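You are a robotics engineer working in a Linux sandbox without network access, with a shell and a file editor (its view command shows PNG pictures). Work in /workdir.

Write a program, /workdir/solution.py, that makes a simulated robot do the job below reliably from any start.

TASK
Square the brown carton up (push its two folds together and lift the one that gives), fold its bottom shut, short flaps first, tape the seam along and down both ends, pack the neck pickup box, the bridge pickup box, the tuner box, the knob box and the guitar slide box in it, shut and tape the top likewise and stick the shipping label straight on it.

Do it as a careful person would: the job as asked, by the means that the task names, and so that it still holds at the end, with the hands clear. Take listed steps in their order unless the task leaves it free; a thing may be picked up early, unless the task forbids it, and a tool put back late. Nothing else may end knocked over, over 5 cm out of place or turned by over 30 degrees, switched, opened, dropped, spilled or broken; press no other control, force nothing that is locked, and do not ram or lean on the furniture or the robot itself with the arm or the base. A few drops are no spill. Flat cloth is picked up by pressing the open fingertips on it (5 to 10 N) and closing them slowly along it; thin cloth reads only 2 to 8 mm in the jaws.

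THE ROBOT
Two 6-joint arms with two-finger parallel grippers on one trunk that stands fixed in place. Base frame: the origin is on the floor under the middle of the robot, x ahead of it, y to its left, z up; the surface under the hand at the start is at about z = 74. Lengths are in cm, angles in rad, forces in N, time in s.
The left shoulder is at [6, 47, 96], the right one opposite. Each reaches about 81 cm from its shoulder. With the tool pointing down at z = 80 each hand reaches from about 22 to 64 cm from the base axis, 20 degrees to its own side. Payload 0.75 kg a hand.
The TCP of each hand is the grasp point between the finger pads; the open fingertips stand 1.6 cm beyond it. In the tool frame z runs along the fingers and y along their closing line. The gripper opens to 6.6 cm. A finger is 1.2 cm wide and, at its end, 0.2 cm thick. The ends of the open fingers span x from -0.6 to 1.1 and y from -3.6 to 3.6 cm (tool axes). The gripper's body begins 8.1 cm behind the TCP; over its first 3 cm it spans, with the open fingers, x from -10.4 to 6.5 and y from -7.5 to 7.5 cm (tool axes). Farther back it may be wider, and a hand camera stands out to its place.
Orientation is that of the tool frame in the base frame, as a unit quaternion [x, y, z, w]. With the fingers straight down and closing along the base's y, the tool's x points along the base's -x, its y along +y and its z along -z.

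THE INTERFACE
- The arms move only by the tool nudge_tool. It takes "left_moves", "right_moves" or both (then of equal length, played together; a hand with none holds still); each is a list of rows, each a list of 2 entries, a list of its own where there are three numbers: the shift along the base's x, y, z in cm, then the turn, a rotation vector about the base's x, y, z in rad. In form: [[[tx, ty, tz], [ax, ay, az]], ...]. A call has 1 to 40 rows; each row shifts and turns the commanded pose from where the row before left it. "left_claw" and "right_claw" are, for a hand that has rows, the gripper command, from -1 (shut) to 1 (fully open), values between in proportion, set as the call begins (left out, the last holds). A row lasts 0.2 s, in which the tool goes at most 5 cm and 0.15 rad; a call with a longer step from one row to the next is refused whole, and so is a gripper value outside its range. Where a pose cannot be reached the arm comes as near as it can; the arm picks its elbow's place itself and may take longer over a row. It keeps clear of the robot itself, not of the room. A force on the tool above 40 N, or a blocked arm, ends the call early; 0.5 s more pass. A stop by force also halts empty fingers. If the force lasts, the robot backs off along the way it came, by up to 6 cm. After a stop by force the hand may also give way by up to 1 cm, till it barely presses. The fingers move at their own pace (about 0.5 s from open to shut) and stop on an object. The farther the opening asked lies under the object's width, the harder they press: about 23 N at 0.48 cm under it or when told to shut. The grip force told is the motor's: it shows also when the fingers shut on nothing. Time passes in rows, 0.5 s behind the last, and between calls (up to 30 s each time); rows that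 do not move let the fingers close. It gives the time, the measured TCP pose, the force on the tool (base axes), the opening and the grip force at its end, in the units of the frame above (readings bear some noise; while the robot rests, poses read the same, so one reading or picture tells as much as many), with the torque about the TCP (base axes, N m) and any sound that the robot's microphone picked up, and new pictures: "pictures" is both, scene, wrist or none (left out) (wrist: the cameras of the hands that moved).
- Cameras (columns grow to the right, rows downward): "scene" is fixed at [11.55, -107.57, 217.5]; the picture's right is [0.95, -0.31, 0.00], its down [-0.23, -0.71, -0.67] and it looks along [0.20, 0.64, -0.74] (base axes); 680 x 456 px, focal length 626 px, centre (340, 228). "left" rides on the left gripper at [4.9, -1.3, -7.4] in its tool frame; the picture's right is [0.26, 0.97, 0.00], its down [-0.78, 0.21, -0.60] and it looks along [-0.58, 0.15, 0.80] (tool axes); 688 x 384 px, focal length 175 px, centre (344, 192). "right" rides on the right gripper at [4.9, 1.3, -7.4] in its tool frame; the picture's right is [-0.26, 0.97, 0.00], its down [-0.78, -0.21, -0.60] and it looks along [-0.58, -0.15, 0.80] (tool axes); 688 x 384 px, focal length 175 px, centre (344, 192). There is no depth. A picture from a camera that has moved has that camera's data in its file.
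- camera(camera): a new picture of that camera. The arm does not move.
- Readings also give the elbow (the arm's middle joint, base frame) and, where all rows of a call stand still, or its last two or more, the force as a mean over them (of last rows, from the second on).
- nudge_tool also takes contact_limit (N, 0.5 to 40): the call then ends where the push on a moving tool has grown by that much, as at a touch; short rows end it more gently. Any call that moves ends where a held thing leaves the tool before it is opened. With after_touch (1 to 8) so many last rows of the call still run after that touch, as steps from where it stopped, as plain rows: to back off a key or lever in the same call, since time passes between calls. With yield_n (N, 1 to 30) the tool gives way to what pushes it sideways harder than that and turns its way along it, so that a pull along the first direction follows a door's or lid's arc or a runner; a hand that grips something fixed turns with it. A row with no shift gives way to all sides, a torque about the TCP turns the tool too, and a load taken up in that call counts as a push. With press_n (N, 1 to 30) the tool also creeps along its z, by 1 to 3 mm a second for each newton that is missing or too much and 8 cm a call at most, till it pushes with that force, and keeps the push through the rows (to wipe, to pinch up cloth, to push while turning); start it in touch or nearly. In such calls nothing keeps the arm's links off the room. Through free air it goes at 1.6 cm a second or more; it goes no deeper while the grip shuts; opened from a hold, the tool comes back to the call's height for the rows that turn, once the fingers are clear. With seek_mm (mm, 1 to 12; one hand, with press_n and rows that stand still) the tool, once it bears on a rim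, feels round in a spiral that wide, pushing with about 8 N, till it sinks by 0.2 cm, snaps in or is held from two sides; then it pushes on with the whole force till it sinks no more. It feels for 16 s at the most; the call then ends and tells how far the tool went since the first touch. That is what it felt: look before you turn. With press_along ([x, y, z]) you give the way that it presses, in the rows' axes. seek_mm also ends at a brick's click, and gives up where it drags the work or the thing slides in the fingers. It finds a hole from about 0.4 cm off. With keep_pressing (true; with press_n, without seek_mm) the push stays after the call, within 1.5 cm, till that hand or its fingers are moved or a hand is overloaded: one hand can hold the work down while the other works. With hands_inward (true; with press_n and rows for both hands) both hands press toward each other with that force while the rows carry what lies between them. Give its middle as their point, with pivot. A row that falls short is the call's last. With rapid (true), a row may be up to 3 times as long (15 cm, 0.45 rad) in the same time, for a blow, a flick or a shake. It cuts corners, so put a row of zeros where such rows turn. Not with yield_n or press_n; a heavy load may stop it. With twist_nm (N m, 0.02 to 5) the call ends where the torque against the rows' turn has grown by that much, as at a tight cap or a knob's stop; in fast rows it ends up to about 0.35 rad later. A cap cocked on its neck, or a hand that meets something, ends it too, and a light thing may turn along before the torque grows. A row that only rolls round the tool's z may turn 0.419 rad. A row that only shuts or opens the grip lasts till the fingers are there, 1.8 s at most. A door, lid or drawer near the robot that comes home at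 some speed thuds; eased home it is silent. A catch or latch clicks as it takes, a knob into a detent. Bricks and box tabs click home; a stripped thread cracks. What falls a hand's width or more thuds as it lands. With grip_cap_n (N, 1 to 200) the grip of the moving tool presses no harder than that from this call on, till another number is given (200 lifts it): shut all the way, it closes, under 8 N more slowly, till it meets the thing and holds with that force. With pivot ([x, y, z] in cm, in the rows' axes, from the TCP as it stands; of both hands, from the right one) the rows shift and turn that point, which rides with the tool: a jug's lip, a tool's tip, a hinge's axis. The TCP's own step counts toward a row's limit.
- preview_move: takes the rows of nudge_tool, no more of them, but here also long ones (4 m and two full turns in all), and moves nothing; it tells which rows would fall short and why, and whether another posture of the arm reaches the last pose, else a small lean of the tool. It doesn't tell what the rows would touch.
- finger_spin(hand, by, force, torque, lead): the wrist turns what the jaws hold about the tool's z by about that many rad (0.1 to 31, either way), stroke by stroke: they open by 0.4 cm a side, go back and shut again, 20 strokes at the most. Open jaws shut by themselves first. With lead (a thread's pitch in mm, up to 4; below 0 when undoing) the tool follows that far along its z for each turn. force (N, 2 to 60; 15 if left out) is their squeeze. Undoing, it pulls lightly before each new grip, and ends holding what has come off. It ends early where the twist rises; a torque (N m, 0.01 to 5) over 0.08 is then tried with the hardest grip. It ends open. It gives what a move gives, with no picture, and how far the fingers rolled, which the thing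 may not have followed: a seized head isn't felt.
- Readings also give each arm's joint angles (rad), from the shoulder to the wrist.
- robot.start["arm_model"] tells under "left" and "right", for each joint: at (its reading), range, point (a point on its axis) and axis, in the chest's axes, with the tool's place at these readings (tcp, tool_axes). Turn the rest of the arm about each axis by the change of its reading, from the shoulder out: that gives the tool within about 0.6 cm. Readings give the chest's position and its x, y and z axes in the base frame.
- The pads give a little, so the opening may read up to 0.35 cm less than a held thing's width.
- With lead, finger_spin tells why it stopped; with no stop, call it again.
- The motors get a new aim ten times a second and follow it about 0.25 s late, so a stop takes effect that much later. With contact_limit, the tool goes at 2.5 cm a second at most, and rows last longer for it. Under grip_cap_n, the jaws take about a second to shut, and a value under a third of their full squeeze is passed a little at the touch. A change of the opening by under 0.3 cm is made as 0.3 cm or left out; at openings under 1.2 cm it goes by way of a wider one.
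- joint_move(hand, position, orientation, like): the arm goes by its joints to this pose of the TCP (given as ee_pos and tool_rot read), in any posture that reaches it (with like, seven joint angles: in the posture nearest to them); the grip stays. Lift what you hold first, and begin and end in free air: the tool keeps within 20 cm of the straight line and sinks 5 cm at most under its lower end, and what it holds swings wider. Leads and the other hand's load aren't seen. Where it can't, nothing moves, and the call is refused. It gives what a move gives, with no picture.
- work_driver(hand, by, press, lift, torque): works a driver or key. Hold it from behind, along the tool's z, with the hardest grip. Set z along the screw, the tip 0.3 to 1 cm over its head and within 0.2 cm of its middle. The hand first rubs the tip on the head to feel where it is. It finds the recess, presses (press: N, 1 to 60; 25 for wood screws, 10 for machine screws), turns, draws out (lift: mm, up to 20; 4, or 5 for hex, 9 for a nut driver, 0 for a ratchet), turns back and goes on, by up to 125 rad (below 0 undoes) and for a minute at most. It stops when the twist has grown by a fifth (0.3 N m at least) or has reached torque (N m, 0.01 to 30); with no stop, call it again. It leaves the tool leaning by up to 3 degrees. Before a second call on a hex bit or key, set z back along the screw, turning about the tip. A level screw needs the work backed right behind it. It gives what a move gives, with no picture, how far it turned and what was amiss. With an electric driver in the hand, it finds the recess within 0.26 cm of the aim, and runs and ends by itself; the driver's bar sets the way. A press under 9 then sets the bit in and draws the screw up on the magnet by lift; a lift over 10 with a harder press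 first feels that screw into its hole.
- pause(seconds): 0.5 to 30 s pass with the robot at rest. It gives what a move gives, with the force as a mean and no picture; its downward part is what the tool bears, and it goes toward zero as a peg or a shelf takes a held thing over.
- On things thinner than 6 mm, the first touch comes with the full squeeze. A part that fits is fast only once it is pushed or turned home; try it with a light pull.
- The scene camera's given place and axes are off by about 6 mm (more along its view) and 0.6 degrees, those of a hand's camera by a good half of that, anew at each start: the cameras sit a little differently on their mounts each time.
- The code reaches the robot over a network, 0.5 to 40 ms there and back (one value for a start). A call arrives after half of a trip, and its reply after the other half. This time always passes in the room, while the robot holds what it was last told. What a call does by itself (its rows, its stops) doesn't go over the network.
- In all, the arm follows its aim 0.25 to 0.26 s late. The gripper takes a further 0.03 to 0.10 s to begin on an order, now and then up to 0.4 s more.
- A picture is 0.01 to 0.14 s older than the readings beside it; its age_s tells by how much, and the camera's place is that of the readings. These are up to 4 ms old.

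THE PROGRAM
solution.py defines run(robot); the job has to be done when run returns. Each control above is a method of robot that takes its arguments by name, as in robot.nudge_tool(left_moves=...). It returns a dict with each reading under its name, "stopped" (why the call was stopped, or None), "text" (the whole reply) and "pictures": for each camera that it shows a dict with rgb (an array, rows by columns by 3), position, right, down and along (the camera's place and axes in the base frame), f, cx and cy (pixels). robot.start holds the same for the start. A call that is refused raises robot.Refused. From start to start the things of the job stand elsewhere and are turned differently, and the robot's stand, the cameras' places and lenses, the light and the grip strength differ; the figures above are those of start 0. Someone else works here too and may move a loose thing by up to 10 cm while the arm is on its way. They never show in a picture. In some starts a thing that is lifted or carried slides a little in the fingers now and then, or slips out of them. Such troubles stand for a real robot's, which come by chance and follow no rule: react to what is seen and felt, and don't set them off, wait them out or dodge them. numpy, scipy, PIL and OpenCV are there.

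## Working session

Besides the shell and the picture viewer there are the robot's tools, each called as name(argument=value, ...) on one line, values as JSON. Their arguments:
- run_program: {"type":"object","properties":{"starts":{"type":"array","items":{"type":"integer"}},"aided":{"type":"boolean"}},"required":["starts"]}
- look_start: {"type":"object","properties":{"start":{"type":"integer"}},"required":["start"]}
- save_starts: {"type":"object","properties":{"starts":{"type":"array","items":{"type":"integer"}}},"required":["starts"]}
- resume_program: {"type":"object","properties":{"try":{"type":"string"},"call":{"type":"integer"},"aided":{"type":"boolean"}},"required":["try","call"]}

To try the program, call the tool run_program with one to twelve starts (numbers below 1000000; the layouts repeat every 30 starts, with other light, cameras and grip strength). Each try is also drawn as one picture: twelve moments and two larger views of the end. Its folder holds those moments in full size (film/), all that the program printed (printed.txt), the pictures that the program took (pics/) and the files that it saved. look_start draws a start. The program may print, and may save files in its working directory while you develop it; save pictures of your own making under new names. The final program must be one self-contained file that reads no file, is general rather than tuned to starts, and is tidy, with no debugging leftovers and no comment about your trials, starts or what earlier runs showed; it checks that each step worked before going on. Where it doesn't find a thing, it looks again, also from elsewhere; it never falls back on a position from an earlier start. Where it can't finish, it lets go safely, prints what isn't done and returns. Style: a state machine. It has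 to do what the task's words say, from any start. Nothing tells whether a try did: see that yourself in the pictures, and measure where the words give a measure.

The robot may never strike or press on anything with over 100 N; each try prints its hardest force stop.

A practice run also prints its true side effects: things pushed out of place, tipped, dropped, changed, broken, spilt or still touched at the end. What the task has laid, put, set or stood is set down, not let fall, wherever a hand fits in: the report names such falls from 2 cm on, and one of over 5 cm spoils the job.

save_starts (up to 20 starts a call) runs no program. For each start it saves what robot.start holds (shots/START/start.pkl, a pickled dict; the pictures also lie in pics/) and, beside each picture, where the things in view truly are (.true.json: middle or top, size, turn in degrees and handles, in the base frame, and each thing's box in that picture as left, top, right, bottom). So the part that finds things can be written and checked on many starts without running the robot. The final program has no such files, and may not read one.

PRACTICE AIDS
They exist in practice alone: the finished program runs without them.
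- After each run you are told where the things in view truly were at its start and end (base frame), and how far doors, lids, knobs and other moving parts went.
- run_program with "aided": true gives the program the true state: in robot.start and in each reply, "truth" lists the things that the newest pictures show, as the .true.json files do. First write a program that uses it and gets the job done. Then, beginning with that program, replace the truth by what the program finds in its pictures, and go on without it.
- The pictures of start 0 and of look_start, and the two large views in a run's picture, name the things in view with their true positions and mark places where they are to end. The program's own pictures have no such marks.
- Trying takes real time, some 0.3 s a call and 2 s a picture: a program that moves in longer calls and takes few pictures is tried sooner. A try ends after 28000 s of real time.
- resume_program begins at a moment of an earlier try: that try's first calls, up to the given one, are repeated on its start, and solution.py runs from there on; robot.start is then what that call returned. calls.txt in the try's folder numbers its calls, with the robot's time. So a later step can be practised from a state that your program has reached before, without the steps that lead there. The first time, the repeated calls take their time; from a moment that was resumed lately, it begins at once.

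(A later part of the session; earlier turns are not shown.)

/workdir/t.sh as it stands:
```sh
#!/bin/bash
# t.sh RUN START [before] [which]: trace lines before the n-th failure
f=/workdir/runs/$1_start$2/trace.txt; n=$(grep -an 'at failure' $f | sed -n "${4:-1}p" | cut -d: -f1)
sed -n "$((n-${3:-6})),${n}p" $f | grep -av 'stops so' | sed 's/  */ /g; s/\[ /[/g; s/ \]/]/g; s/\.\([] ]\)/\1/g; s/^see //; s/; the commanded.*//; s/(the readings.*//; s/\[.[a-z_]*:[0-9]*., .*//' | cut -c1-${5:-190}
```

```bash
cd /workdir && ./t.sh 113 40 10 | cut -c1-230; ./t.sh 113 40 16 2 | cut -c1-230; ./t.sh 113 62 16 | cut -c1-230; cat new/square.py
```

```text
76 112 square_up:1914>pin_flat:1321 P12 l[38.7 -0.7 74.1]>[-0.1 0.1 0] F[-12 15 13] w0.0 [51.6 -6.2 74.7] y0.1 t0 w2 [0 ? 0 0]
77 113 square_up:1914>pin_flat:1322 r[54.7 -4 78]>[-0.1 0.3 1.4] F[4 3 -6] w0.0 [51.9 -6.3 74.7] y0.1 t0 w2 [0 ? -0 0]
78 116 square_up:1915>lift_fold:1331 r[49.5 -24.2 77.2]>[0 -0 -0.6] F[1 1 4] w6.6 [52 -6.4 74.7] y0.1 t0 w2 [0 ? -0 0]
79 119 square_up:1915>lift_fold:1332 P5 r[49.5 -24.2 75]>[0 0.1 2.2] F[-6 -2 5] w6.5 [52.1 -6.4 74.7] y0.4 t0 w2 [0 ? -0 0]
80 120 square_up:1915>lift_fold:1338 r[49.7 -24.1 75.3]>[-0.2 -0.1 0] F[0 1 -6] w6.6 [52.1 -6.5 74.7] y0.4 t0 w2 [0 ? 0 0]
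81 122 square_up:1915>lift_fold:1339 r[50.3 -23.4 75.2]>[-0.7 1.7 -0] F[-10 -10 4] w6.6 [52.3 -6.3 74.7] y1.0 t0 w2 [0 ? 0 0]
82 125 square_up:1915>lift_fold:1340 r[50 -20.6 83.2]>[-0.6 1 0.1] F[10 0 -5] w6.6 [52.4 -5 78.5] y1.4 t0 w31 [0 ? 0 0]
lift_fold:1342 #85 p33 lrs q0.69/427 m67 z5 tube [52.6 1.9 -88.6 29.8] d[0.3 -0.1] 0.0 true w31 z0.3
STOP 86 square_up:1915>lift_fold:1349 stopped in row 6 (left hand): the force on the tool passed its limit at 40 N 
86 127 square_up:1915>lift_fold:1349 r[50.6 -19.2 85.6]>[-0.5 21.9 -0.2] F[2 0 3] w6.6 [53.3 -2 78.5] y0.8 t5 w19 [0 1 0 0]
 at failure p36 [53.4 -2.6 75.6] y0.8 t4 w5 [? 0 0 ?] 
230 340 shift:1562>close_in:1545 r[-0.2 -13.9 10]>[0.2 0.1 0.3] F[7 4 -4] w6.6 [42.5 0.2 87.1] y-5.8 t0 w89 [87 88 48 52]
231 341 shift:1562>close_in:1546 l[-0.3 13.9 3.5]>[0.3 -0.1 -0.2] F[1 0 3] w6.6 r[-0.2 -13.9 3.2]>[0.2 0.1 0.1] F[1 1 4] w6.6 [42.5 0.2 87.1] y-5.8 t0 w89 [87 88 48 52]
close_in:1547 #234 p101 lrs q0.71/450 m74 z4 box [42.9 0.2 -6.1] w89 [91 88 49 53] d[0.3 -0] -0.3 | true t0 w89 [87 88 48 52] z0.0
235 342 shift:1562>close_in:1548 l[-0.1 12.6 3.3]>[0.1 0.2 0] F[-7 3 4] w6.6 r[0.1 -12.9 3.4]>[-0 0.1 -0.1] F[-7 -3 3] w6.6 [42.5 0.2 87.1] y-5.8 t0 w89 [87 88 48 52]
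236 344 shift:1562>close_in:1549 l[2.2 12.3 3.2]>[-2.4 -2.5 0.1] F[-4 16 4] w6.6 r[2.1 -11.4 3.3]>[-1.8 2.1 -0] F[-12 -21 9] w6.6 [44.6 0.4 87.1] y-5.9 t0 w90 [87 88 46 51]
237 346 tape_bottom:1956>shift:1564 l[2.2 12.4 5.4]>[-2.5 -2.6 0.4] F[4 11 -6] w6.6 r[2.1 -11.4 5.1]>[-1.9 2.1 0.7] F[-1 -13 -8] w6.6 [44.7 0.5 89] y-5.9 t1 w90 [87 88 46 51]
238 352 tape_bottom:1956>shift:1565 l[-5.3 -9.6 5.1]>[-0.2 -0.2 0.7] F[-5 10 3] w6.6 r[7.8 -24.3 5.8]>[-0.5 0.5 -0] F[-11 -2 2] w6.6 [42.9 -18.1 87.7] y36.9 t2 w90 [86 87 40 45]
239 353 tape_bottom:1956>shift:1566 l[-5.2 -10 4.5]>[-0.2 0.2 -1.1] F[-8 12 13] w6.6 r[7.8 -24.3 5]>[-0.5 0.4 -1.7] F[-1 -4 19] w6.6 [43 -18.3 87.4] y37.0 t2 w90 [87 97 40 45]
240 355 shift:1568>open_out:1554 l[0.3 13.2 3.5]>[-0.3 -0.1 0.4] F[4 -9 -6] w6.6 r[0.4 -13.2 4.7]>[-0.3 -0.4 -0.9] F[-14 0 8] w6.6 [44.5 -20.1 88.9] y36.8 t11 w90 [86 106 40 42]
open_out:1555 #243 p104 lrs q0.40/461 m10 z22 box [44.9 -19.2 32.6] w88 [86 93 44 59] d[0.4 0.9] -4.2 | true t11 w90 [86 106 40 42] z1.8
open_out:1555 #243 p104 lrs q0.40/467 m13 z14 box [45 -19.4 33.5] w88 [77 95 43 60] d[0.5 0.7] -3.4 | true t11 w90 [86 106 40 42] z1.8
open_out:1555 #243 p104 lrs q0.41/464 m17 z9 box [45 -19.4 33.8] w88 [76 95 43 61] d[0.5 0.7] -3.1 | true t11 w90 [86 106 40 42] z1.7
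244 360 shift:1568>open_out:1556 l[0.2 15.2 14.5]>[-0.2 -0 0.5] F[0 -3 -5] w6.6 r[1.6 -15.7 13.7]>[-0.2 0.4 1.2] F[-6 1 0] w6.6 [42.9 -17.9 87.1] y36.9 t0 w90 [86 86 40 42]
245 361 tape_seam:1690>hold_shut:1607 l[-2.6 9.9 29.7]>[0.1 0.1 -0.4] F[-6 9 -1] w6.6 [42.9 -17.9 87.1] y36.9 t0 w90 [86 86 40 42]
246 363 tape_seam:1690>hold_shut:1607 l[-1.9 15.3 10.9]>[2.4 -4.9 18.8] F[1 -1 2] w6.6 [42.9 -17.9 87.1] y36.9 t0 w90 [86 86 40 42]
247 364 tape_seam:1690>hold_shut:1607 l[-0 15.1 13.6]>[0 -0 0.4] F[-6 11 -3] w6.6 [42.9 -17.9 87.1] y36.9 t0 w90 [86 86 40 42]
 at failure p107 [42.9 -17.9 87.1] y36.9 t0 w90 [86 86 40 42] 
60 95 square_up:1915>lift_fold:1339 r[50 -23.2 75]>[-0.5 1.7 0.2] F[-8 -9 6] w6.6 [51.6 -6.5 74.7] y1.2 t0 w2 [0 ? -0 0]
61 98 square_up:1915>lift_fold:1340 r[49.7 -20.5 82.9]>[-0.6 1 0.4] F[8 -1 -6] w6.6 [51.7 -5.3 78.4] y1.8 t0 w30 [0 ? -0 0]
lift_fold:1342 #64 p28 lrs q0.71/479 m79 z3 tube [51.6 2.2 -88.4 28.6] d[0.1 0.4] -0.1 true w30 z0.3
65 107 square_up:1915>lift_fold:1349 r[50 2.1 85.6]>[-0.8 0.7 -0.2] F[-11 -16 8] w6.6 [51.5 7.7 80] y3.3 t0 w135 [? -0 0 0]
66 112 square_up:1915>lift_fold:1350 r[49.2 -12.4 88.4]>[-0 0 0.4] F[10 6 -4] w6.6 [51.9 1.5 82.3] y3.3 t0 w86 [? -0 0 ?]
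lift_fold:1351 #69 p31 lrs q0.79/435 m83 z11 tube [51.7 2.4 -87.1 85.3] d[-0.1 0.3] -0.3 true w86 z0.2
70 119 square_up:1915>lift_fold:1349 r[49.9 2.2 85.8]>[-0.6 0.5 -0.3] F[-12 -15 9] w6.6 [51.6 7.8 80] y3.6 t0 w135 [? -0 0 0]
71 124 square_up:1915>lift_fold:1350 r[49.2 -12.5 88.5]>[-0.1 0.1 0.3] F[9 5 -6] w6.6 [52 2.4 82.4] y3.8 t0 w91 [0 0 -0 0]
lift_fold:1351 #74 p34 lrs q0.80/436 m88 z2 tube [51.9 2.5 -86.6 90.1] d[-0.1 0.3] -0.4 true w91 z0.2
75 127 square_up:1915>lift_fold:1355 l[36.6 -0.5 74.2]>[-2.5 -0.8 0.6] F[6 -11 -5] w0.0 [49 2.6 82.3] y5.3 t0 w83 [0 0 -0 0]
76 128 square_up:1915>lift_fold:1356 l[35.5 -0.9 78.6]>[1.1 0.4 0.6] F[4 -10 -7] w0.0 r[49.2 -16.3 88.6]>[-0 -0 0.2] F[9 4 -4] w6.6 [49.1 1.8 84.6] y4.4 t10 w82 [0 0 0 0]
===== stand_carton call 76 t 127.8 cpu 8
lying:1362 #79 p37 lrs q0.51/470 m33 z16 tube [50.2 4.4 -91.4 84.6] d[2.5 1.2] -5.8 true w82 z2.7
80 134 stand_carton:1920>stand_up:1365 l[35.8 14.8 84.5]>[-0.2 0.4 -0.3] F[-1 6 4] w4.9 r[35.2 -7.2 84.4]>[-0.1 0 -0.2] F[0 -6 4] w5.0 [45.6 19.9 87.8] y18.1 t37 w84 [? ? ? 0]
lying:1362 #83 p40 lrs REJECT q0.05/748 m-76 z1 tube [50 4.2 -88.4 93.2] d[2.7 -10.5] -16.5 true w89 z4.9
lying:1362 #83 p40 lrs REJECT q0.04/628 m-66 z3 tube [48.6 9 -83.1 92.1] d[1.3 -5.7] -11.2 true w89 z4.9
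 at failure p43 [47.9 13.4 83.6] y17.9 t7 w85 [1 -0 0 0] 


# ---------------------------------------------------------------- squaring the carton and standing it up

BENCH, MIDDLE = level_pose(50.5, 2, -90), level_pose(42, 0, 0)
FLAT_MIDDLE = Pose((8, 0, 0))
OUTER = {'left': vec(.25, 3.3, 1.6), 'right': vec(.25, -3.3, 1.6)}


def on_fold(hand, out, v, w):
    """The open hand with its outer fingertip `out` cm beside a fold of the flat carton, in the frame of its middle."""
    return place((-SIDE[hand] * (19 + out), v, w), tool(20, 24, -105) if hand == 'left' else tool(155, 20, 100), OUTER[hand])


def pinch(hand, bend=0., back=0.):
    """A hand on an upper short flap of the upright carton, bent inward by `bend` degrees."""
    s = SIDE[hand]
    return Pose((2.5, s * 11.15, 4.7), Rx(s * bend)) @ Pose((0, 0, 5.6 + back), tool(0, -14))


class Squaring(Handling):
    def fold_points(self, v):
        """What the hands sweep when they take the flat carton by its folds, `v` cm off their middles."""
        middle = self.flat.pose @ FLAT_MIDDLE
        return np.vstack([(middle @ on_fold(h, 1.8, v, w))(hand_points(6.6)) for h in HANDS for w in (0, 3)])

    def fold_place(self):
        """Where along the folds the hands have most room."""
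        obstacles = self.obstacles(self.flat)
        return max((0, -1.5, 1.5, -3, 3, -4.5, -6), key=lambda v: min(1.5, clearance(self.fold_points(v), obstacles)) - abs(v) / 8)

    def push_flat(self):
        """Pushes the flat carton away from what hems in its left fold."""
        at = lambda pose, out, w: place(pose(-11 - out, 0, w), tool(pose.yaw, -5))
        flat = self.close_on(self.flat, lambda pose: self.travel(87, left=at(pose, 2, 2.5), left_claw=-1), 'left')
        self.move(left=at(flat, 2, 1.3))
        floor = self.feel('left')
        self.move(left=[at(flat, 2, floor + .35), at(flat, -5, floor + .35)], step=.6, free=False)
        self.move(left=[at(flat, -4, floor + 1), at(flat, -4, 9)])
        self.spot(self.flat, 'scene', 'left')

    def carry_flat(self):
        """Pushes the two folds together and carries the flat carton between them to the bench."""
        def hover(pose):
            v = self.fold_place()
            if clearance(self.fold_points(v), self.obstacles(self.flat)) < -.5:
                raise Failed('there is no room for the hands beside the folds')
            self.travel(86, **{h: pose @ FLAT_MIDDLE @ on_fold(h, 1.8, v, 2) for h in HANDS}, left_claw=1, right_claw=1)
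        now, want, v = self.close_on(self.flat, hover, *HANDS) @ FLAT_MIDDLE, BENCH @ FLAT_MIDDLE, self.fold_place()
        at = lambda hand, frame, out, w: frame @ on_fold(hand, out, v, w)
        self.move(**{h: at(h, now, 1.5, 1.3) for h in HANDS})
        floor = {h: self.feel(h, OUTER[h]) for h in HANDS}
        if max(floor.values()) > 1.8:
            raise Failed('something lies beside the folds')
        both = lambda frames, out, w: {h: [at(h, f, out, floor[h] + w) for f in frames] for h in HANDS}
        self.press('left', 5, rows=3, keep=True)
        self.move(right=at('right', now, 1.5, floor['right'] + .35))
        now = now @ Pose((-1.3, 0, 0))
        self.move(right=at('right', now, -1, floor['right'] + .35), step=.5, free=False)
        self.move(left=at('left', now, -.5, floor['left'] + .2), step=.4, free=False)
        half = Pose((now.p[0], (now.p[1] + want.p[1]) / 2, TABLE), now.R)
        self.move(**both([now] + [half.toward(want, t) for t in np.linspace(0, 1, 5)], -.7, 1.75), step=.9, free=False)
        self.move(**both([want], -.35, .7), step=.5, free=False)
        self.flat.pose = BENCH
        self.move(**{h: [at(h, want, 2, floor[h] + 1), at(h, want, 2, 4)] for h in HANDS}, step=1)
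        self.spot(self.flat)

    def pin_flat(self, height):
        """Slips the left fingertips between the layers, `height` cm over the table, and pins the lower layer down."""
        pin = lambda pose, v, w: place(pose(2.5, v, w), tool(pose.yaw + 90, 48, 90))
        anchor = lambda pose: place(pose(6, 3, 2.8), tool(48, 32))
        hover = lambda pose: self.travel(84, left=pin(pose, -14.6, 2), right=anchor(pose), left_claw=-1, right_claw=-1)
        flat = self.close_on(self.flat, hover, *HANDS)
        self.press('right', 10, keep=True)
        self.move(left=pin(flat, -14.4, 1.2))
        floor = self.feel('left')
        self.reach(left=pin(flat, -14, floor + height), tolerance=.12)
        self.move(left=pin(flat, -11.4, floor + height), step=.3, free=False)
        self.press('left', 6, unit(flat.R[:, 1] - UP))
        self.press('left', 12, keep=True, rows=8)
        self.move(right=self.right.goal + UP * 4)
        if self.left.pose(TIP)[2] > TABLE + floor + .75:
            raise Failed('the fingertips did not get between the layers')

    def lift_fold(self):
        """Lifts the free fold and leads it over and back, until the walls stay square; gives whether it gave."""
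        flat = self.flat.pose
        along, fingers = flat.R[:, 0], lambda tilt: tool(flat.yaw + 160, tilt, 105)
        beside = lambda w: place(flat(28.8, -3, w), fingers(20), OUTER['right'])
        self.travel(80, right=beside(1.5), right_claw=1)
        floor = self.feel('right', OUTER['right'])

        def arc(angle):
            t = min(1, angle / 45)
            return place(flat(vec(11, -3, floor) + Ry(-angle) @ vec(15.5 - 2 * t, 0, -.15 * t)),
                         fingers(np.interp(angle, (0, 30, 90, 150), (20, 50, 50, 32))), OUTER['right'])
        self.move(right=beside(floor + .3))
        self.move(right=arc(0) + UP * .2 - along * .3, step=.5, free=False)
        self.move(right=[arc(a) for a in (5, 10, 15, 20, 30)], step=.7, free=False)
        try:
            gave = self.see_tube(28, 15, 3, loaded=HANDS) > 18
        except Failed:
            gave = False
        if not gave:
            self.move(right=[arc(a) for a in (20, 10, 3)] + [beside(floor + 1)], step=.7)
        angle, far = 30, 135
        for _ in range(5 * gave):
            self.move(right=[arc(a) for a in np.linspace(angle, far, 9)], step=1.3, free=False, wait=15)
            self.move(right=[arc(a) for a in np.linspace(far, 68, 8)], step=.9, free=False)
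            angle, rest = 68, self.see_tube(88, 78, loaded=['left'])
            if rest > 88:
                break
        back = flat.R[:, 1] * -4
        self.move(left=[self.left.goal + UP * .4, self.left.goal + UP * .6 + back], step=.6)
        self.move(right=self.right.goal + along * 4, left=self.left.goal + UP * 5)
        return gave

    def stand_up(self):
        """Takes the lying carton by two short flaps and stands it on the other end's flaps."""
        def lying():
            angle = np.radians(self.see_tube(90))
            return Pose(self.flat.pose(8.15 * np.cos(angle), 0, 8.3), Rz(self.flat.pose.yaw + 90) @ Ry(-90))
        both = lambda *frames, **how: {h: [f @ pinch(h, **how) for f in frames] for h in HANDS}
        self.travel(92, **{h: p[0] for h, p in both(lying(), back=6).items()}, left_claw=claw(5), right_claw=claw(5))
        start, end = lying(), MIDDLE + UP * ON_SKIRT
        self.reach(**both(start, back=5), step=1.2)
        self.reach(**both(start), step=1.2)
        self.grip(left=0, right=0, wait=6)
        a, b = (frame + UP * (TABLE + 17 - frame.p[2]) for frame in (start, end))
        self.move(**both(a), step=1.2, holding=True)
        self.move(**{h: [(a.toward(b, t) - UP * 2 * t ** 3) @ pinch(h, -25 * t ** 3) for t in np.linspace(0, 1, 10)[1:]] for h in HANDS},
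                  step=1.5, turn=.08)
        self.move(**both(end, bend=-25), step=.6, free=False)
        self.flat.pose, self.carton = None, Carton(end, (-6, -6, 0, 0), (0, 0, 0, 0))
        loose = {h: end @ Pose(pinch(h, -3).p, pinch(h, -25).R) for h in HANDS}
        self.move(**loose, step=.8, left_claw=1, right_claw=1)
        self.move(**{h: p + UP * 5.5 for h, p in loose.items()}, step=1.2)
        self.see_carton()
```

```bash
cd /workdir && for s in 33 40 50 51 52 53 54 55 56 58; do grep -E "shift:1562>close_in:1549|shift:156[456] " runs/113_start$s/trace.txt | grep " 79\.\| 80\.\| 81\." | sed -E 's/[a-z_]+:[0-9]+>//; s/ w6.6//g; s/w9[0-9] .*//; s/w8[0-9] .*//' | cut -c1-170 | head -8; echo; done | head -70
```

```text
455 733 close_in:1549  l[ 0.7 11.7  3.3]>[-0.6 -1.1  0. ] F[-12  17  10] r[  0.7 -11.5   3. ]>[-1.   1.9  0.3] F[-13 -21  11] [41.7  1.9 79.2] y7.1 t0 
456 734 shift:1564  l[ 0.9 11.8  3.8]>[-0.7 -1.2  0.7] F[  6   3 -15] r[  1.1 -11.5   3.5]>[-1.4  1.8  1. ] F[ 11  -3 -12] [41.9  2.  79.6] y7.5 t2 
457 739 shift:1565  l[-7.  -8.6  3.4]>[ 0.8 -0.2  1.1] F[-9 18  4] r[  4.5 -28.7   4. ]>[-1.1  2.1  0.5] F[-8 -6  0] [ 42.5 -16.9  79.6] y33.7 t2 
458 740 shift:1566  l[-6.9 -8.7  3.2]>[ 0.7 -0.1  0.9] F[-8 14  6] r[  4.6 -28.8   3.7]>[-1.2  2.2  0.4] F[-1 -8  0] [ 42.5 -16.9  79.5] y33.8 t1 
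556 911 close_in:1549  l[-0.1 11.   3.3]>[ 0.2 -0.2  0. ] F[-14  26  11] r[ -0.3 -12.1   3.4]>[-1.2  2.3 -0.1] F[21 -6 -8] w6.5 [ 42.5 -17.   79.2] y34.1 t0 
557 912 shift:1564  l[-0.1 11.2  3.3]>[ 0.3 -0.3  1.2] F[  0  -1 -11] r[ -0.5 -12.    3.9]>[-1.   2.3  0.6] F[ 19  -6 -13] w6.5 [ 42.4 -17.1  79.5] y33.6 t1 
558 918 shift:1565  l[15.3 28.6  4.1]>[-0.2 -0.6  0.4] F[  5   3 -14] r[9.8 6.  4. ]>[-1.6  2.1  0.5] F[ -9 -13   3] w6.5 [42.8  4.9 79.6] y21.0 t3 
559 919 shift:1566  l[15.3 28.7  4.2]>[-0.2 -0.6 -0.1] F[-11  12   9] r[9.9 6.1 3.8]>[-1.6  2.1  0.3] F[-13 -15   5] [42.8  4.9 79.6] y20.8 t2 

535 850 close_in:1549  l[ 0.4 11.8  3.3]>[-0.3 -1.2 -0. ] F[-12  18  10] r[  1.  -11.6   3. ]>[-1.2  2.   0.3] F[-13 -22  10] [41.6  1.5 79.2] y6.3 t0 
536 850 shift:1564  l[ 0.8 11.9  3.7]>[-0.7 -1.3  0.8] F[  4   6 -13] r[  1.5 -11.7   3.5]>[-1.7  2.   1.1] F[ 10  -6 -13] [41.8  1.6 79.5] y6.8 t2 
537 856 shift:1565  l[-6.9 -8.2  3.8]>[ 0.3 -0.4  0.7] F[-9 19  6] r[  4.7 -28.6   4. ]>[-1.4  2.3  0.6] F[-8 -8  0] [ 41.7 -17.1  79.6] y34.8 t2 
538 857 shift:1566  l[-6.8 -8.4  3.8]>[ 0.3 -0.2  0.3] F[-7 14  7] w6.5 r[  4.9 -28.7   3.6]>[-1.6  2.5  0.5] F[-4 -9 -2] [ 41.8 -17.3  79.4] y35.1 t1 
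628 1016 close_in:1549  l[-0.2 10.9  3.2]>[ 0.3 -0.1  0.1] F[-15  27  13] r[ -0.2 -12.5   3.5]>[-1.5  2.6 -0.2] F[22 -8 -7] w6.5 [ 41.7 -17.5  79.2] y34.5 t0 
629 1017 shift:1564  l[-0.2 11.1  3.2]>[ 0.4 -0.2  1.3] F[ -1   0 -10] r[ -0.4 -12.4   4.1]>[-1.3  2.6  0.4] F[ 15  -7 -13] w6.5 [ 41.6 -17.6  79.5] y34.3 t1 
630 1022 shift:1565  l[13.7 25.2  3.9]>[-0.4 -0.7  0.6] F[  4   0 -13] r[8.  2.3 3.9]>[-1.8  2.4  0.6] F[15 -5 -9] [42.3  0.5 79.6] y21.0 t2 
631 1022 shift:1566  l[13.7 25.2  3.8]>[-0.4 -0.7  0.3] F[-10  12   5] r[8.  2.3 3.8]>[-1.8  2.3  0.3] F[-13 -15   7] [42.3  0.5 79.5] y21.0 t2 

469 744 close_in:1549  l[ 0.7 11.7  3.3]>[-0.6 -1.   0. ] F[-12  15   8] r[  1.  -11.4   3.1]>[-1.2  1.8  0.2] F[-11 -19  10] [42.3  1.3 79.2] y6.0 t0 
470 745 shift:1564  l[ 0.8 11.7  3.8]>[-0.7 -1.1  0.7] F[  6   4 -14] r[  1.2 -11.5   3.6]>[-1.4  1.8  0.9] F[ 12  -2 -12] [42.3  1.3 79.6] y6.1 t2 
471 750 shift:1565  l[-7.2 -7.9  3.6]>[ 0.4 -0.5  0.9] F[-8 16  5] r[  4.1 -27.9   4. ]>[-0.9  2.   0.5] F[-6 -6  0] [ 41.9 -16.9  79.5] y35.0 t1 
472 751 shift:1566  l[-7.2 -8.1  3.6]>[ 0.3 -0.2  0.5] F[-8 18  7] r[  4.2 -28.1   3.6]>[-1.   2.3  0.5] F[-7 -7  0] [ 42.  -17.   79.2] y35.1 t0 
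646 1056 close_in:1549  l[-0.  11.1  3.2]>[ 0.2 -0.3  0.1] F[-13  25  11] r[ -0.3 -11.9   3.4]>[-1.1  2.2 -0.1] F[20 -6 -7] w6.5 [ 42.1 -17.4  79.2] y34.6 t0 
647 1057 shift:1564  l[-0.1 11.2  3.5]>[ 0.3 -0.3  1. ] F[  0   0 -10] r[ -0.5 -11.8   4. ]>[-0.9  2.2  0.5] F[ 18  -6 -12] [ 42.  -17.4  79.4] y34.2 t1 
648 1063 shift:1565  l[16.3 29.6  4.7]>[-0.1 -0.5 -0.2] F[  4   0 -10] r[11.   7.3  3.9]>[-1.5  2.   0.6] F[ -7 -13   2] [42.4  5.9 79.2] y20.8 t0 
649 1064 shift:1566  l[16.4 29.5  4.8]>[-0.2 -0.5 -0.7] F[-11   9  13] r[11.1  7.3  3.9]>[-1.6  1.9  0.2] F[-11 -16   7] [42.4  6.  79.2] y20.7 t0 

461 743 close_in:1549  l[ 0.5 11.7  3. ]>[-0.4 -1.   0.3] F[-11  15   8] r[  0.8 -11.5   3.1]>[-1.   1.9  0.2] F[-10 -17   7] [41.6  1.2 79.2] y4.9 t0 
462 744 shift:1564  l[ 0.6 11.8  3.7]>[-0.5 -1.1  0.8] F[  6   3 -12] r[  1.  -11.4   3.8]>[-1.2  1.8  0.7] F[ 10  -4 -12] [41.6  1.3 79.7] y5.1 t3 
463 749 shift:1565  l[-7.1 -8.   3.3]>[ 0.8 -0.2  1.2] F[-9 16  5] r[  4.9 -27.7   4.4]>[-0.9  2.   0.1] F[-8 -5  1] w6.5 [ 42.  -16.5  79.2] y32.8 t0 
464 750 shift:1566  l[-7.1 -8.   3. ]>[ 0.8 -0.3  1.1] F[-8 16  6] r[  5.  -27.7   4.3]>[-1.   2.  -0.2] F[-9 -7  7] [ 42.  -16.6  79.2] y32.9 t0 
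553 908 close_in:1549  l[-0.2 10.9  3.3]>[ 0.3 -0.1  0. ] F[-13  26  12] r[ -0.3 -12.2   3.3]>[-1.2  2.4  0. ] F[19 -8 -7] [ 42.2 -17.1  79.2] y32.7 t0 
554 909 shift:1564  l[-0.2 11.1  3.4]>[ 0.4 -0.2  1.1] F[  0  -2 -10] r[ -0.4 -12.1   3.8]>[-1.1  2.4  0.7] F[ 16  -7 -13] [ 42.1 -17.1  79.4] y32.2 t1 
555 913 shift:1565  l[12.  25.4  3.9]>[-0.2 -0.5  0.6] F[  4   0 -12] r[7.  2.8 3.8]>[-1.5  2.2  0.7] F[13 -4 -9] [42.2  0.5 79.4] y20.2 t1 
556 914 shift:1566  l[12.  25.5  3.9]>[-0.2 -0.5  0.2] F[-8 11  5] r[7.  2.9 3.6]>[-1.5  2.2  0.5] F[-11 -13   5] [42.2  0.5 79.3] y20.0 t0 

450 742 close_in:1549  l[ 0.5 11.9  3.3]>[-0.5 -1.2 -0. ] F[-2  1  1] r[  0.5 -11.4   3. ]>[-0.5  1.9  0.3] F[ 0 -3  1] [36.6  2.  79.2] y0.1 t0 
473 776 close_in:1549  l[ 0.6 12.   3.1]>[-0.6 -1.3  0.2] F[-10  19  11] r[  0.7 -11.3   3.1]>[-0.7  1.8  0.2] F[-15 -29  14] [37.2  2.4 79.2] y0.0 t0 
474 777 shift:1564  l[ 0.9 12.2  3.7]>[-0.9 -1.5  0.8] F[  8   6 -14] r[  1.1 -11.2   3.6]>[-1.1  1.7  0.9] F[  4  -8 -12] [37.4  2.6 79.5] y0.1 t2 
475 783 shift:1565  l[-1.4 -9.6  3.2]>[ 0.9 -0.4  1.3] F[-9 17  4] r[ 12.3 -28.3   4.1]>[-0.9  2.1  0.4] F[-8 -5  0] [ 42.4 -16.6  79.7] y34.1 t2 
476 784 shift:1566  l[-1.5 -9.9  3. ]>[ 0.9 -0.1  1.1] F[-8 13  5] r[ 12.4 -28.4   3.8]>[-1.   2.2  0.3] F[-9 -7  2] [ 42.5 -16.7  79.5] y34.0 t1 
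564 940 close_in:1549  l[-0.2 10.9  3.4]>[ 0.3 -0.1 -0.1] F[-15  25  12] r[ -0.3 -12.2   3.1]>[-1.3  2.4  0.1] F[21 -8 -8] [ 42.5 -16.9  79.2] y33.9 t0 
565 941 shift:1564  l[-0.2 11.1  3.4]>[ 0.4 -0.2  1.1] F[  1  -2 -11] r[ -0.4 -12.1   3.8]>[-1.1  2.4  0.7] F[ 20  -7 -12] [ 42.4 -17.   79.5] y33.5 t1 
566 946 shift:1565  l[14.7 27.7  4.3]>[-0.3 -0.6  0.2] F[  5   2 -12] r[9.5 4.9 3.9]>[-1.8  2.2  0.6] F[ -7 -12   4] [42.9  3.7 79.8] y21.0 t4 

468 760 close_in:1549  l[ 0.7 12.   3.1]>[-0.6 -1.3  0.2] F[-11  18  10] r[  1.2 -11.7   3.1]>[-1.3  2.1  0.2] F[-15 -24  11] [41.2  1.1 79.2] y4.0 t0 
469 761 shift:1564  l[ 1.  12.   3.8]>[-0.9 -1.4  0.7] F[  7   6 -12] r[  1.5 -11.7   3.7]>[-1.7  2.1  0.7] F[ 11  -5 -12] [41.4  1.2 79.6] y4.2 t3 
470 767 shift:1565  l[-7.2 -8.6  3.2]>[ 1.1 -0.   1.3] F[-9 18  4] r[  6.  -28.2   4.2]>[-1.3  2.3  0.3] F[-6 -7  0] [ 41.6 -17.1  79.7] y32.9 t2 
471 768 shift:1566  l[-7.1 -8.7  3.1]>[1.  0.1 1. ] F[-8 15  6] r[  6.  -28.4   3.8]>[-1.4  2.5  0.3] F[ 2 -9  1] [ 41.6 -17.2  79.5] y32.9 t1 
559 924 close_in:1549  l[-0.1 10.9  3.3]>[ 0.2 -0.1 -0. ] F[-16  28  12] r[ -0.4 -12.6   3.3]>[-1.4  2.8  0. ] F[21 -9 -7] [ 41.5 -17.3  79.2] y33.3 t0 
560 925 shift:1564  l[-0.2 11.   3.4]>[ 0.4 -0.2  1.1] F[ -1  -1 -10] r[ -0.6 -12.5   3.8]>[-1.2  2.8  0.7] F[ 21  -8 -14] [ 41.5 -17.4  79.5] y32.9 t1 
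561 931 shift:1565  l[15.4 29.3  4.2]>[-0.4 -0.6  0.3] F[  4   2 -13] r[10.   6.3  3.8]>[-1.8  2.5  0.7] F[ -8 -13   3] [41.9  5.2 79.6] y20.1 t3 
562 932 shift:1566  l[15.4 29.4  4.2]>[-0.4 -0.6 -0.1] F[-10  11   8] r[10.   6.4  3.7]>[-1.8  2.4  0.4] F[-13 -16   7] [41.9  5.3 79.5] y20.0 t2 

454 730 close_in:1549  l[ 0.9 11.9  3.2]>[-0.8 -1.2  0.1] F[-10  17   9] r[  1.  -11.5   3.1]>[-1.1  2.   0.2] F[-10 -21   9] [41.4  1.1 79.2] y2.7 t0 
455 731 shift:1564  l[ 1.  12.   3.6]>[-0.9 -1.4  0.9] F[  7   5 -14] r[  1.5 -11.5   4. ]>[-1.6  1.9  0.5] F[ 8 -7 -9] [41.5  1.3 79.4] y2.9 t1 
456 737 shift:1565  l[-6.3 -8.8  3.5]>[ 0.9 -0.   1. ] F[-9 17  4] r[  6.9 -28.1   4.3]>[-1.2  2.4  0.2] F[-4 -7  0] [ 42.2 -17.2  79.3] y32.7 t0 
457 738 shift:1566  l[-6.3 -8.9  3.5]>[0.9 0.1 0.6] F[-11  20  10] r[  6.9 -28.2   4.2]>[-1.3  2.4 -0.1] F[-6 -9  6] [ 42.2 -17.2  79.2] y32.8 t0 
549 896 close_in:1549  l[-0.  11.   3.2]>[ 0.1 -0.2  0.1] F[-14  29  12] r[ -0.3 -12.4   3.3]>[-1.4  2.6  0. ] F[ 19 -10  -6] [ 42.5 -17.9  79.2] y32.5 t0 
550 897 shift:1564  l[ 0.  11.2  3.2]>[ 0.3 -0.4  1.3] F[  0  -1 -10] r[ -0.5 -12.1   3.8]>[-1.1  2.5  0.7] F[ 16  -7 -12] [ 42.4 -17.9  79.5] y32.1 t1 
551 902 shift:1565  l[14.3 28.5  3.9]>[-0.3 -0.8  0.6] F[  3   1 -12] r[9.2 5.5 3.9]>[-1.7  2.1  0.6] F[ -7 -12   2] [42.8  3.2 79.6] y20.7 t2 
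552 903 shift:1566  l[14.4 28.5  3.9]>[-0.4 -0.9  0.2] F[-11  12   6] r[9.3 5.6 3.8]>[-1.8  2.   0.3] F[ -3 -12   5] [42.9  3.3 79.5] y20.4 t2 

476 757 close_in:1549  l[ 0.6 11.8  3.1]>[-0.5 -1.1  0.2] F[-9 15  7] r[  1.3 -11.5   3. ]>[-1.4  2.   0.3] F[-14 -22  10] [41.5  1.2 79.2] y2.8 t0 
477 758 shift:1564  l[ 0.8 12.   3.8]>[-0.7 -1.3  0.7] F[  6   5 -12] r[  1.6 -11.5   3.7]>[-1.7  1.9  0.8] F[  9  -4 -13] [41.5  1.3 79.7] y3.1 t3 
478 763 shift:1565  l[-5.7 -8.2  3.9]>[-0.  -0.6  0.6] F[-10  22   9] w6.5 r[  6.8 -27.9   4.2]>[-1.4  2.2  0.3] F[-6 -7  1] [ 41.7 -17.2  79.2] y32.9 t0 
479 764 shift:1566  l[-5.7 -8.3  3.9]>[ 0.  -0.5  0.2] F[-11  23  12] w6.5 r[  6.8 -27.9   4.1]>[-1.5  2.3 -0. ] F[ 1 -8  4] [ 41.8 -17.3  79.2] y33.2 t0 
570 921 close_in:1549  l[-0.2 11.   3.2]>[ 0.3 -0.1  0.1] F[-15  27  12] r[ -0.4 -12.3   3.4]>[-1.3  2.6 -0.1] F[ 19 -10  -9] [ 41.9 -17.9  79.2] y32.8 t0 
571 922 shift:1564  l[-0.2 11.1  3.2]>[ 0.4 -0.2  1.3] F[ -2  -1 -11] r[ -0.5 -12.2   4. ]>[-1.1  2.5  0.5] F[ 16  -7 -12] [ 41.8 -17.9  79.4] y32.6 t1 
572 927 shift:1565  l[12.4 25.1  3.8]>[-0.2 -0.5  0.7] F[  4   0 -13] r[7.2 2.2 4. ]>[-1.5  2.4  0.5] F[12 -6 -8] [42.4 -0.5 79.4] y20.4 t1 
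```

```bash
cd /workdir && awk '/===== turn_over/,/===== tape_top/' runs/113_start52/trace.txt | grep -E "=====|\] y" | sed -E 's/^([0-9]+) [0-9]+ ([a-z_:0-9>]+) .*(\[[^]]*\] y[-0-9.]+ t[0-9]+).*/\1 \2 \3/' | awk '{k=$3 $4 $5; if (substr($0,1,2)=="==" || k!=p) print; p=k}' | cut -c1-110 | head -60
```

```text
===== turn_over call 242 t 398.7 cpu 18
243 flip:1578>close_in:1545 [ 42.3 -17.   87.1] y36.3 t0
253 flip:1578>close_in:1549 [ 42.9 -18.5  87.1] y34.6 t0
254 turn_over:1966>flip:1580 [ 43.  -18.1  90.8] y33.3 t4
255 turn_over:1966>flip:1581 [43.2  0.3 91.2] y-1.2 t2
256 turn_over:1966>flip:1582 [43.2  1.  92.7] y-1.6 t39
257 turn_over:1966>flip:1582 [41.7  1.  92. ] y-0.7 t43
258 turn_over:1966>flip:1584 [41.5  0.8 83.6] y-2.2 t42
259 turn_over:1966>flip:1586 [41.4  0.4 83.5] y-2.3 t44
260 flip:1587>open_out:1554 [35.6  0.6 79.2] y-4.2 t0
264 flip:1587>open_out:1556 [35.6  0.7 79.2] y-4.2 t0
===== open_top call 264 t 442.6 cpu 20
265 open_top:1969>splay_shorts:1497 [35.6  0.6 79.2] y-4.2 t0
266 open_top:1969>splay_shorts:1497 [35.6  0.7 79.2] y-4.2 t0
272 open_top:1969>splay_shorts:1499 [35.6  0.6 79.2] y-4.2 t0
274 open_top:1969>splay_shorts:1500 [35.5  0.7 79.2] y-4.1 t0
275 open_top:1969>splay_shorts:1501 [35.5  0.6 79.2] y-4.1 t0
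280 open_top:1970>splay_longs:1509 [35.5  0.7 79.3] y-4.0 t1
281 open_top:1970>splay_longs:1509 [35.5  0.6 79.2] y-4.1 t0
283 open_top:1970>splay_longs:1510 [35.6  0.7 79.2] y-2.9 t0
288 open_top:1973>rest:1030 [35.6  0.8 79.2] y-2.8 t0
===== pack_boxes call 288 t 484.4 cpu 22
289 close_on:1045>hover:1190 [35.6  0.8 79.2] y-2.8 t0
293 pack:1732>pick:1199 [35.5  0.8 79.2] y-2.8 t0
297 pack_boxes:1981>pack:1741 [35.6  0.8 79.2] y-2.8 t0
300 pack_boxes:1981>pack:1744 [35.5  0.7 79.3] y-2.8 t0
301 pack_boxes:1981>pack:1745 [35.5  0.7 79.2] y-2.8 t0
302 pack_boxes:1981>pack:1746 [35.6  0.7 79.2] y-2.8 t0
304 pack_boxes:1981>pack:1756 [35.6  0.8 79.2] y-2.8 t0
325 pack_boxes:1981>pack:1745 [35.6  0.7 79.2] y-2.8 t0
328 pack_boxes:1981>pack:1756 [35.6  0.8 79.2] y-2.8 t0
364 close_on:1045>hover:1190 [35.6  0.7 79.2] y-2.8 t0
383 pack_boxes:1983>rest:1030 [35.6  0.8 79.2] y-2.8 t0
===== fold_top call 383 t 643.6 cpu 34
387 fold_flaps:1939>gather:1522 [35.6  0.7 79.2] y-2.8 t0
389 fold_flaps:1939>gather:1524 [36.1  1.7 79.2] y1.0 t0
418 fold_flaps:1942>fold_far:1464 [36.2  1.7 79.2] y0.7 t0
===== tape_top call 436 t 726.0 cpu 42
```

```bash
cd /workdir && for d in runs/11[123]_start*; do echo -n "${d#runs/} "; awk '/===== turn_over/,/===== open_top/' $d/trace.txt | grep -E ">flip:" | sed -E 's/.*\[([^]]*)\] y([-0-9.]+) t([0-9]+).*/\1 t\3/' | awk '{printf "%s%s ", $3, $4}'; echo; done; awk '/===== turn_over/,/===== open_top/' runs/113_start52/trace.txt | cut -c1-220 | tail -16;  awk '/===== turn_over/,/===== open_top/' runs/113_start53/trace.txt | cut -c1-220 | tail -12
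```

```text
111_start31 90.4t5 91.1t2 92.6t36 92.6t7 81.3t9 79.9t3 
111_start32 90.8t6 91.4t1 92.7t35 91.6t14 81.6t11 79.8t3 
111_start34 90.9t4 91.6t1 92.9t34 92.2t30 82.7t23 80.8t12 
111_start35 90.4t5 91.1t1 92.8t35 92.8t4 81.3t8 79.9t3 
111_start36 90.8t5 91.2t1 92.8t40 92.t19 82.t16 79.8t3 
111_start38 90.9t5 91.3t1 93.t37 92.5t32 82.7t24 80.8t12 
111_start39 90.7t5 91.2t2 93.t37 92.6t33 82.7t26 80.9t13 
111_start41 90.8t5 91.2t1 93.1t41 92.5t29 82.8t26 81.1t15 
111_start44 90.7t5 91.3t1 93.2t35 92.6t32 82.8t24 80.8t12 
111_start45 
111_start46 90.7t5 91.4t0 92.4t43 91.8t31 82.5t27 81.2t16 
111_start49 90.7t5 91.2t1 92.6t44 92.3t15 81.9t14 79.9t4 
112_start33 90.6t5 91.3t1 92.8t45 92.4t25 82.3t18 80.t3 
112_start37 90.6t5 91.2t1 92.7t40 92.t26 82.4t22 81.2t15 
112_start40 
112_start43 90.8t5 91.4t1 92.8t36 92.9t4 81.3t8 79.8t3 
112_start47 90.6t5 91.2t1 92.7t40 92.t12 81.5t11 79.8t3 
112_start48 
112_start57 90.7t5 91.3t1 92.4t39 92.t31 82.6t29 81.6t19 
112_start59 90.5t5 91.2t3 92.7t45 92.1t40 82.8t33 81.9t22 
112_start61 90.6t6 91.2t1 92.6t37 92.7t4 82.t4 79.8t3 
112_start62 90.8t6 91.4t1 92.8t34 92.3t29 82.7t25 81.5t19 
112_start74 90.6t5 91.2t1 92.7t36 91.7t9 81.1t8 79.6t2 
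112_start75 90.7t5 91.1t3 92.8t41 92.5t43 83.4t43 83.1t38 
113_start33 90.7t5 91.3t2 93.t43 92.6t26 82.6t21 80.4t8 
113_start40 90.7t6 91.3t1 92.7t36 91.5t11 81.2t8 79.8t3 
113_start48 
113_start50 90.8t5 91.3t1 93.1t45 92.6t29 82.6t22 80.4t7 
113_start51 90.8t4 91.2t2 92.7t43 92.1t26 81.9t15 79.8t3 
113_start52 90.8t4 91.2t2 92.7t39 92.t43 83.6t42 83.5t44 
113_start53 90.8t4 91.3t1 92.8t40 92.4t25 82.4t22 81.t14 
113_start54 90.7t5 91.2t2 92.4t40 92.t33 82.6t28 81.4t18 
113_start55 90.7t5 91.1t1 92.6t34 92.t31 82.6t25 81.t14 
113_start56 90.8t5 91.4t1 92.9t39 92.4t25 82.5t22 81.3t17 
113_start58 90.6t5 91.3t1 93.t35 92.4t30 82.6t20 80.5t7 
113_start62 
247 411 flip:1578>close_in:1546  l[-0.1 13.9 -2.8]>[ 0.2 -0.   0.2] F[-2  7  5] w0.0 r[ -0.  -13.9  -0.7]>[-0.   0.1 -0.2] F[-6 -2  3] w6.6 [ 42.3 -17.   87.1] y36.3 t0 w90 [90 90 90 90]
see close_in:1547 #250 p101 lrs q0.74/539 m96 z3 box [ 42.  -17.4  35.9] w90 [101  95  83  89] d[-0.3 -0.4] -0.4 | true t0 w90 [90 90 90 90] z0.0
251 412 flip:1578>close_in:1548  l[ 0.3 12.8 -2.6]>[-0.3 -0.2 -0. ] F[-3  8  5] w0.0 r[ -0.1 -12.7  -1. ]>[ 0.2 -0.   0.1] F[16  1 -6] w6.6 [ 42.3 -17.   87.1] y36.3 t0 w90 [90 90 90 90]
252 413 flip:1578>close_in:1548  l[-0.1 12.8 -2.6]>[ 0.1  0.1 -0. ] F[-2  6  3] w0.0 r[  0.1 -12.7  -0.8]>[-0.  -0.1 -0.1] F[ 0  0 -3] w6.6 [ 42.3 -17.   87.1] y36.3 t0 w90 [90 90 90 90]
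253 415 flip:1578>close_in:1549  l[-0.2  9.9 -2.7]>[ 0.4 -0.2  0.1] F[-14  26  11] w0.0 r[ -0.6 -13.3  -0.8]>[-1.8  3.4 -0.1] F[ 22 -12  -4] w6.6 [ 42.9 -18.5  87.1] y34.6 t0 w90 [90 90 90 90]
254 417 turn_over:1966>flip:1580  l[0.4 9.9 0.2]>[-0.  -0.6  1.7] F[ -1  -1 -12] w0.0 r[ -0.5 -13.    3.7]>[-1.7  3.1 -0.1] F[ 19 -10  -4] w6.6 [ 43.  -18.1  90.8] y33.3 t4 w90 [90 90 90 90]
255 422 turn_over:1966>flip:1581  l[17.9 22.9  1.6]>[-2.  -2.2  0.3] F[-5 14  4] w0.0 r[4.3 4.1 3.1]>[-2.   2.   0.5] F[  8 -10  -6] w6.6 [43.2  0.3 91.2] y-1.2 t2 w90 [90 90 90 90]
256 430 turn_over:1966>flip:1582  l[19.8 22.1  7.1]>[-2.3 -2.6  0.3] F[11  8 -7] w0.0 r[4.7 4.5 5.6]>[-1.4  1.5  0.3] F[  0 -10  -7] w6.6 [43.2  1.  92.7] y-1.6 t39 w90 [0 0 ? ?]
257 433 turn_over:1966>flip:1582  l[18.2 22.8  7.9]>[-2.3 -2.2  0. ] F[11  8 -4] w0.0 r[4.1 4.6 5.3]>[-1.6  1.8  0.9] F[ 8 -7 -8] w6.6 [41.7  1.  92. ] y-0.7 t43 w90 [0 0 ? ?]
258 435 turn_over:1966>flip:1584  l[18.5 23.  -2.8]>[-2.4 -2.5 -0.1] F[-6 16  7] w0.0 r[ 4.4  4.6 -4. ]>[-1.9  1.6 -0.7] F[ -7 -15  10] w6.6 [41.5  0.8 83.6] y-2.2 t42 w90 [0 2 ? ?]
259 437 turn_over:1966>flip:1586  l[ 2.4 11.7  3.2]>[-2.4 -2.2 -0.8] F[-4 14 10] w0.0 r[  2.  -11.5   1.2]>[-2.   2.  -0.5] F[ -8 -15  12] w6.6 [41.4  0.4 83.5] y-2.3 t44 w90 [0 1 ? ?]
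260 439 flip:1587>open_out:1554  l[-0.2 13.   3.3]>[ 0.2  0.3 -0.4] F[ 6 -3 -9] w0.0 r[  0.2 -13.5   1.4]>[-0.2  0.2 -0.2] F[ 7  3 -8] w6.6 [35.6  0.6 79.2] y-4.2 t0 w90 [0 1 ? -0]
see open_out:1555 #263 p104 lrs REJECT q0.11/575 m-45 z1 box [42.1  0.1 -2.6] w90 [0 1 0 0] d[ 6.5 -0.5] 1.6 | true t0 w90 [0 1 ? -0] z-0.0
see open_out:1555 #263 p104 lrs q0.62/539 m64 z12 box [35.2  0.5 -4.5] w90 [-2  2  3 -1] d[-0.4 -0.1] -0.3 | true t0 w90 [0 1 ? -0] z-0.0
264 443 flip:1587>open_out:1556  l[ 0.2 15.4 14.6]>[-0.2 -0.1  0.4] F[ 7 -2 -5] w0.0 r[  0.  -15.1  14.8]>[-0.  -0.2  0.2] F[ 7  2 -4] w6.6 [35.6  0.7 79.2] y-4.2 t0 w90 [0 1 1 -0]
===== open_top call 264 t 442.6 cpu 20
271 438 flip:1578>close_in:1548  l[ 0.  12.7 -2.6]>[-0.1  0.1  0. ] F[-4  6  5] w0.0 r[ -0.  -12.7  -0.8]>[ 0.1 -0.1 -0.1] F[18  0 -7] w6.6 [ 41.4 -17.2  87.1] y35.8 t0 w90 [90 90 90 90]
272 440 flip:1578>close_in:1549  l[-0.1  9.8 -2.6]>[ 0.2 -0.2  0. ] F[-16  27  11] w0.0 r[ -0.7 -13.6  -0.8]>[-1.8  3.8 -0.1] F[ 22 -13  -5] w6.6 [ 42.1 -18.7  87.1] y34.0 t0 w90 [90 90 90 90]
273 442 turn_over:1966>flip:1580  l[0.6 9.9 0.2]>[-0.2 -0.7  1.7] F[  0   1 -12] w0.0 r[ -0.7 -13.2   3.6]>[-1.6  3.4 -0. ] F[ 19 -11  -4] w6.6 [ 42.2 -18.3  90.8] y32.1 t4 w90 [90 90 90 90]
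274 446 turn_over:1966>flip:1581  l[17.4 22.7  1.7]>[-2.1 -2.1  0.2] F[-6 14  2] w0.0 r[3.4 4.1 3.1]>[-1.7  2.2  0.5] F[ 8 -8 -6] w6.6 [42.1 -0.3 91.3] y-2.2 t1 w90 [90 90 90 90]
275 455 turn_over:1966>flip:1582  l[19.4 21.9  7.1]>[-2.6 -2.6  0.2] F[12  8 -5] w0.0 r[4.  4.4 5.6]>[-1.2  1.6  0.3] F[-1 -9 -6] w6.6 [41.9  0.5 92.8] y-5.4 t40 w90 [0 0 ? ?]
276 457 turn_over:1966>flip:1582  l[17.5 22.7  7.9]>[-2.2 -2.1  0. ] F[10  9 -4] w0.0 r[3.4 4.1 5.3]>[-1.6  2.2  0.9] F[10 -7 -7] w6.6 [41.1  0.1 92.4] y-2.5 t25 w90 [0 0 ? ?]
277 460 turn_over:1966>flip:1584  l[17.2 22.9 -2.9]>[-1.8 -2.2 -0. ] F[-6 15  6] w0.0 r[ 3.3  4.1 -5.3]>[-1.5  2.3  0.6] F[ -7 -15   3] w6.6 [40.8 -0.1 82.4] y-2.6 t22 w90 [0 0 ? ?]
278 462 turn_over:1966>flip:1586  l[ 2.1 11.8  2.9]>[-2.1 -2.3 -0.5] F[-12  22  10] w0.0 r[  2.  -11.8   1.2]>[-2.   2.2 -0.5] F[ -9 -16  13] w6.6 [41.1 -0.1 81. ] y-2.9 t14 w90 [0 0 ? ?]
279 464 flip:1587>open_out:1554  l[-0.2 13.   3.3]>[ 0.2  0.3 -0.4] F[ 7 -3 -7] w0.0 r[ -0.  -13.6   1.4]>[ 0.   0.3 -0.2] F[ 6  3 -9] w6.6 [39.6  0.  79.2] y-1.5 t0 w90 [0 0 ? ?]
see open_out:1555 #282 p109 lrs q0.60/563 m68 z2 box [40.4  0.3 -1.2] w90 [-1  0  3  0] d[0.8 0.3] 0.3 | true t0 w90 [0 0 ? ?] z-0.0
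283 466 flip:1587>open_out:1556  l[-0.1 15.3 14.8]>[ 0.1 -0.   0.2] F[ 0  0 -5] w0.0 r[  0.1 -15.2  14.6]>[-0.1 -0.1  0.4] F[ 8  3 -5] w6.6 [39.6  0.  79.2] y-1.5 t0 w90 [0 0 1 -0]
===== open_top call 283 t 466.0 cpu 19
```

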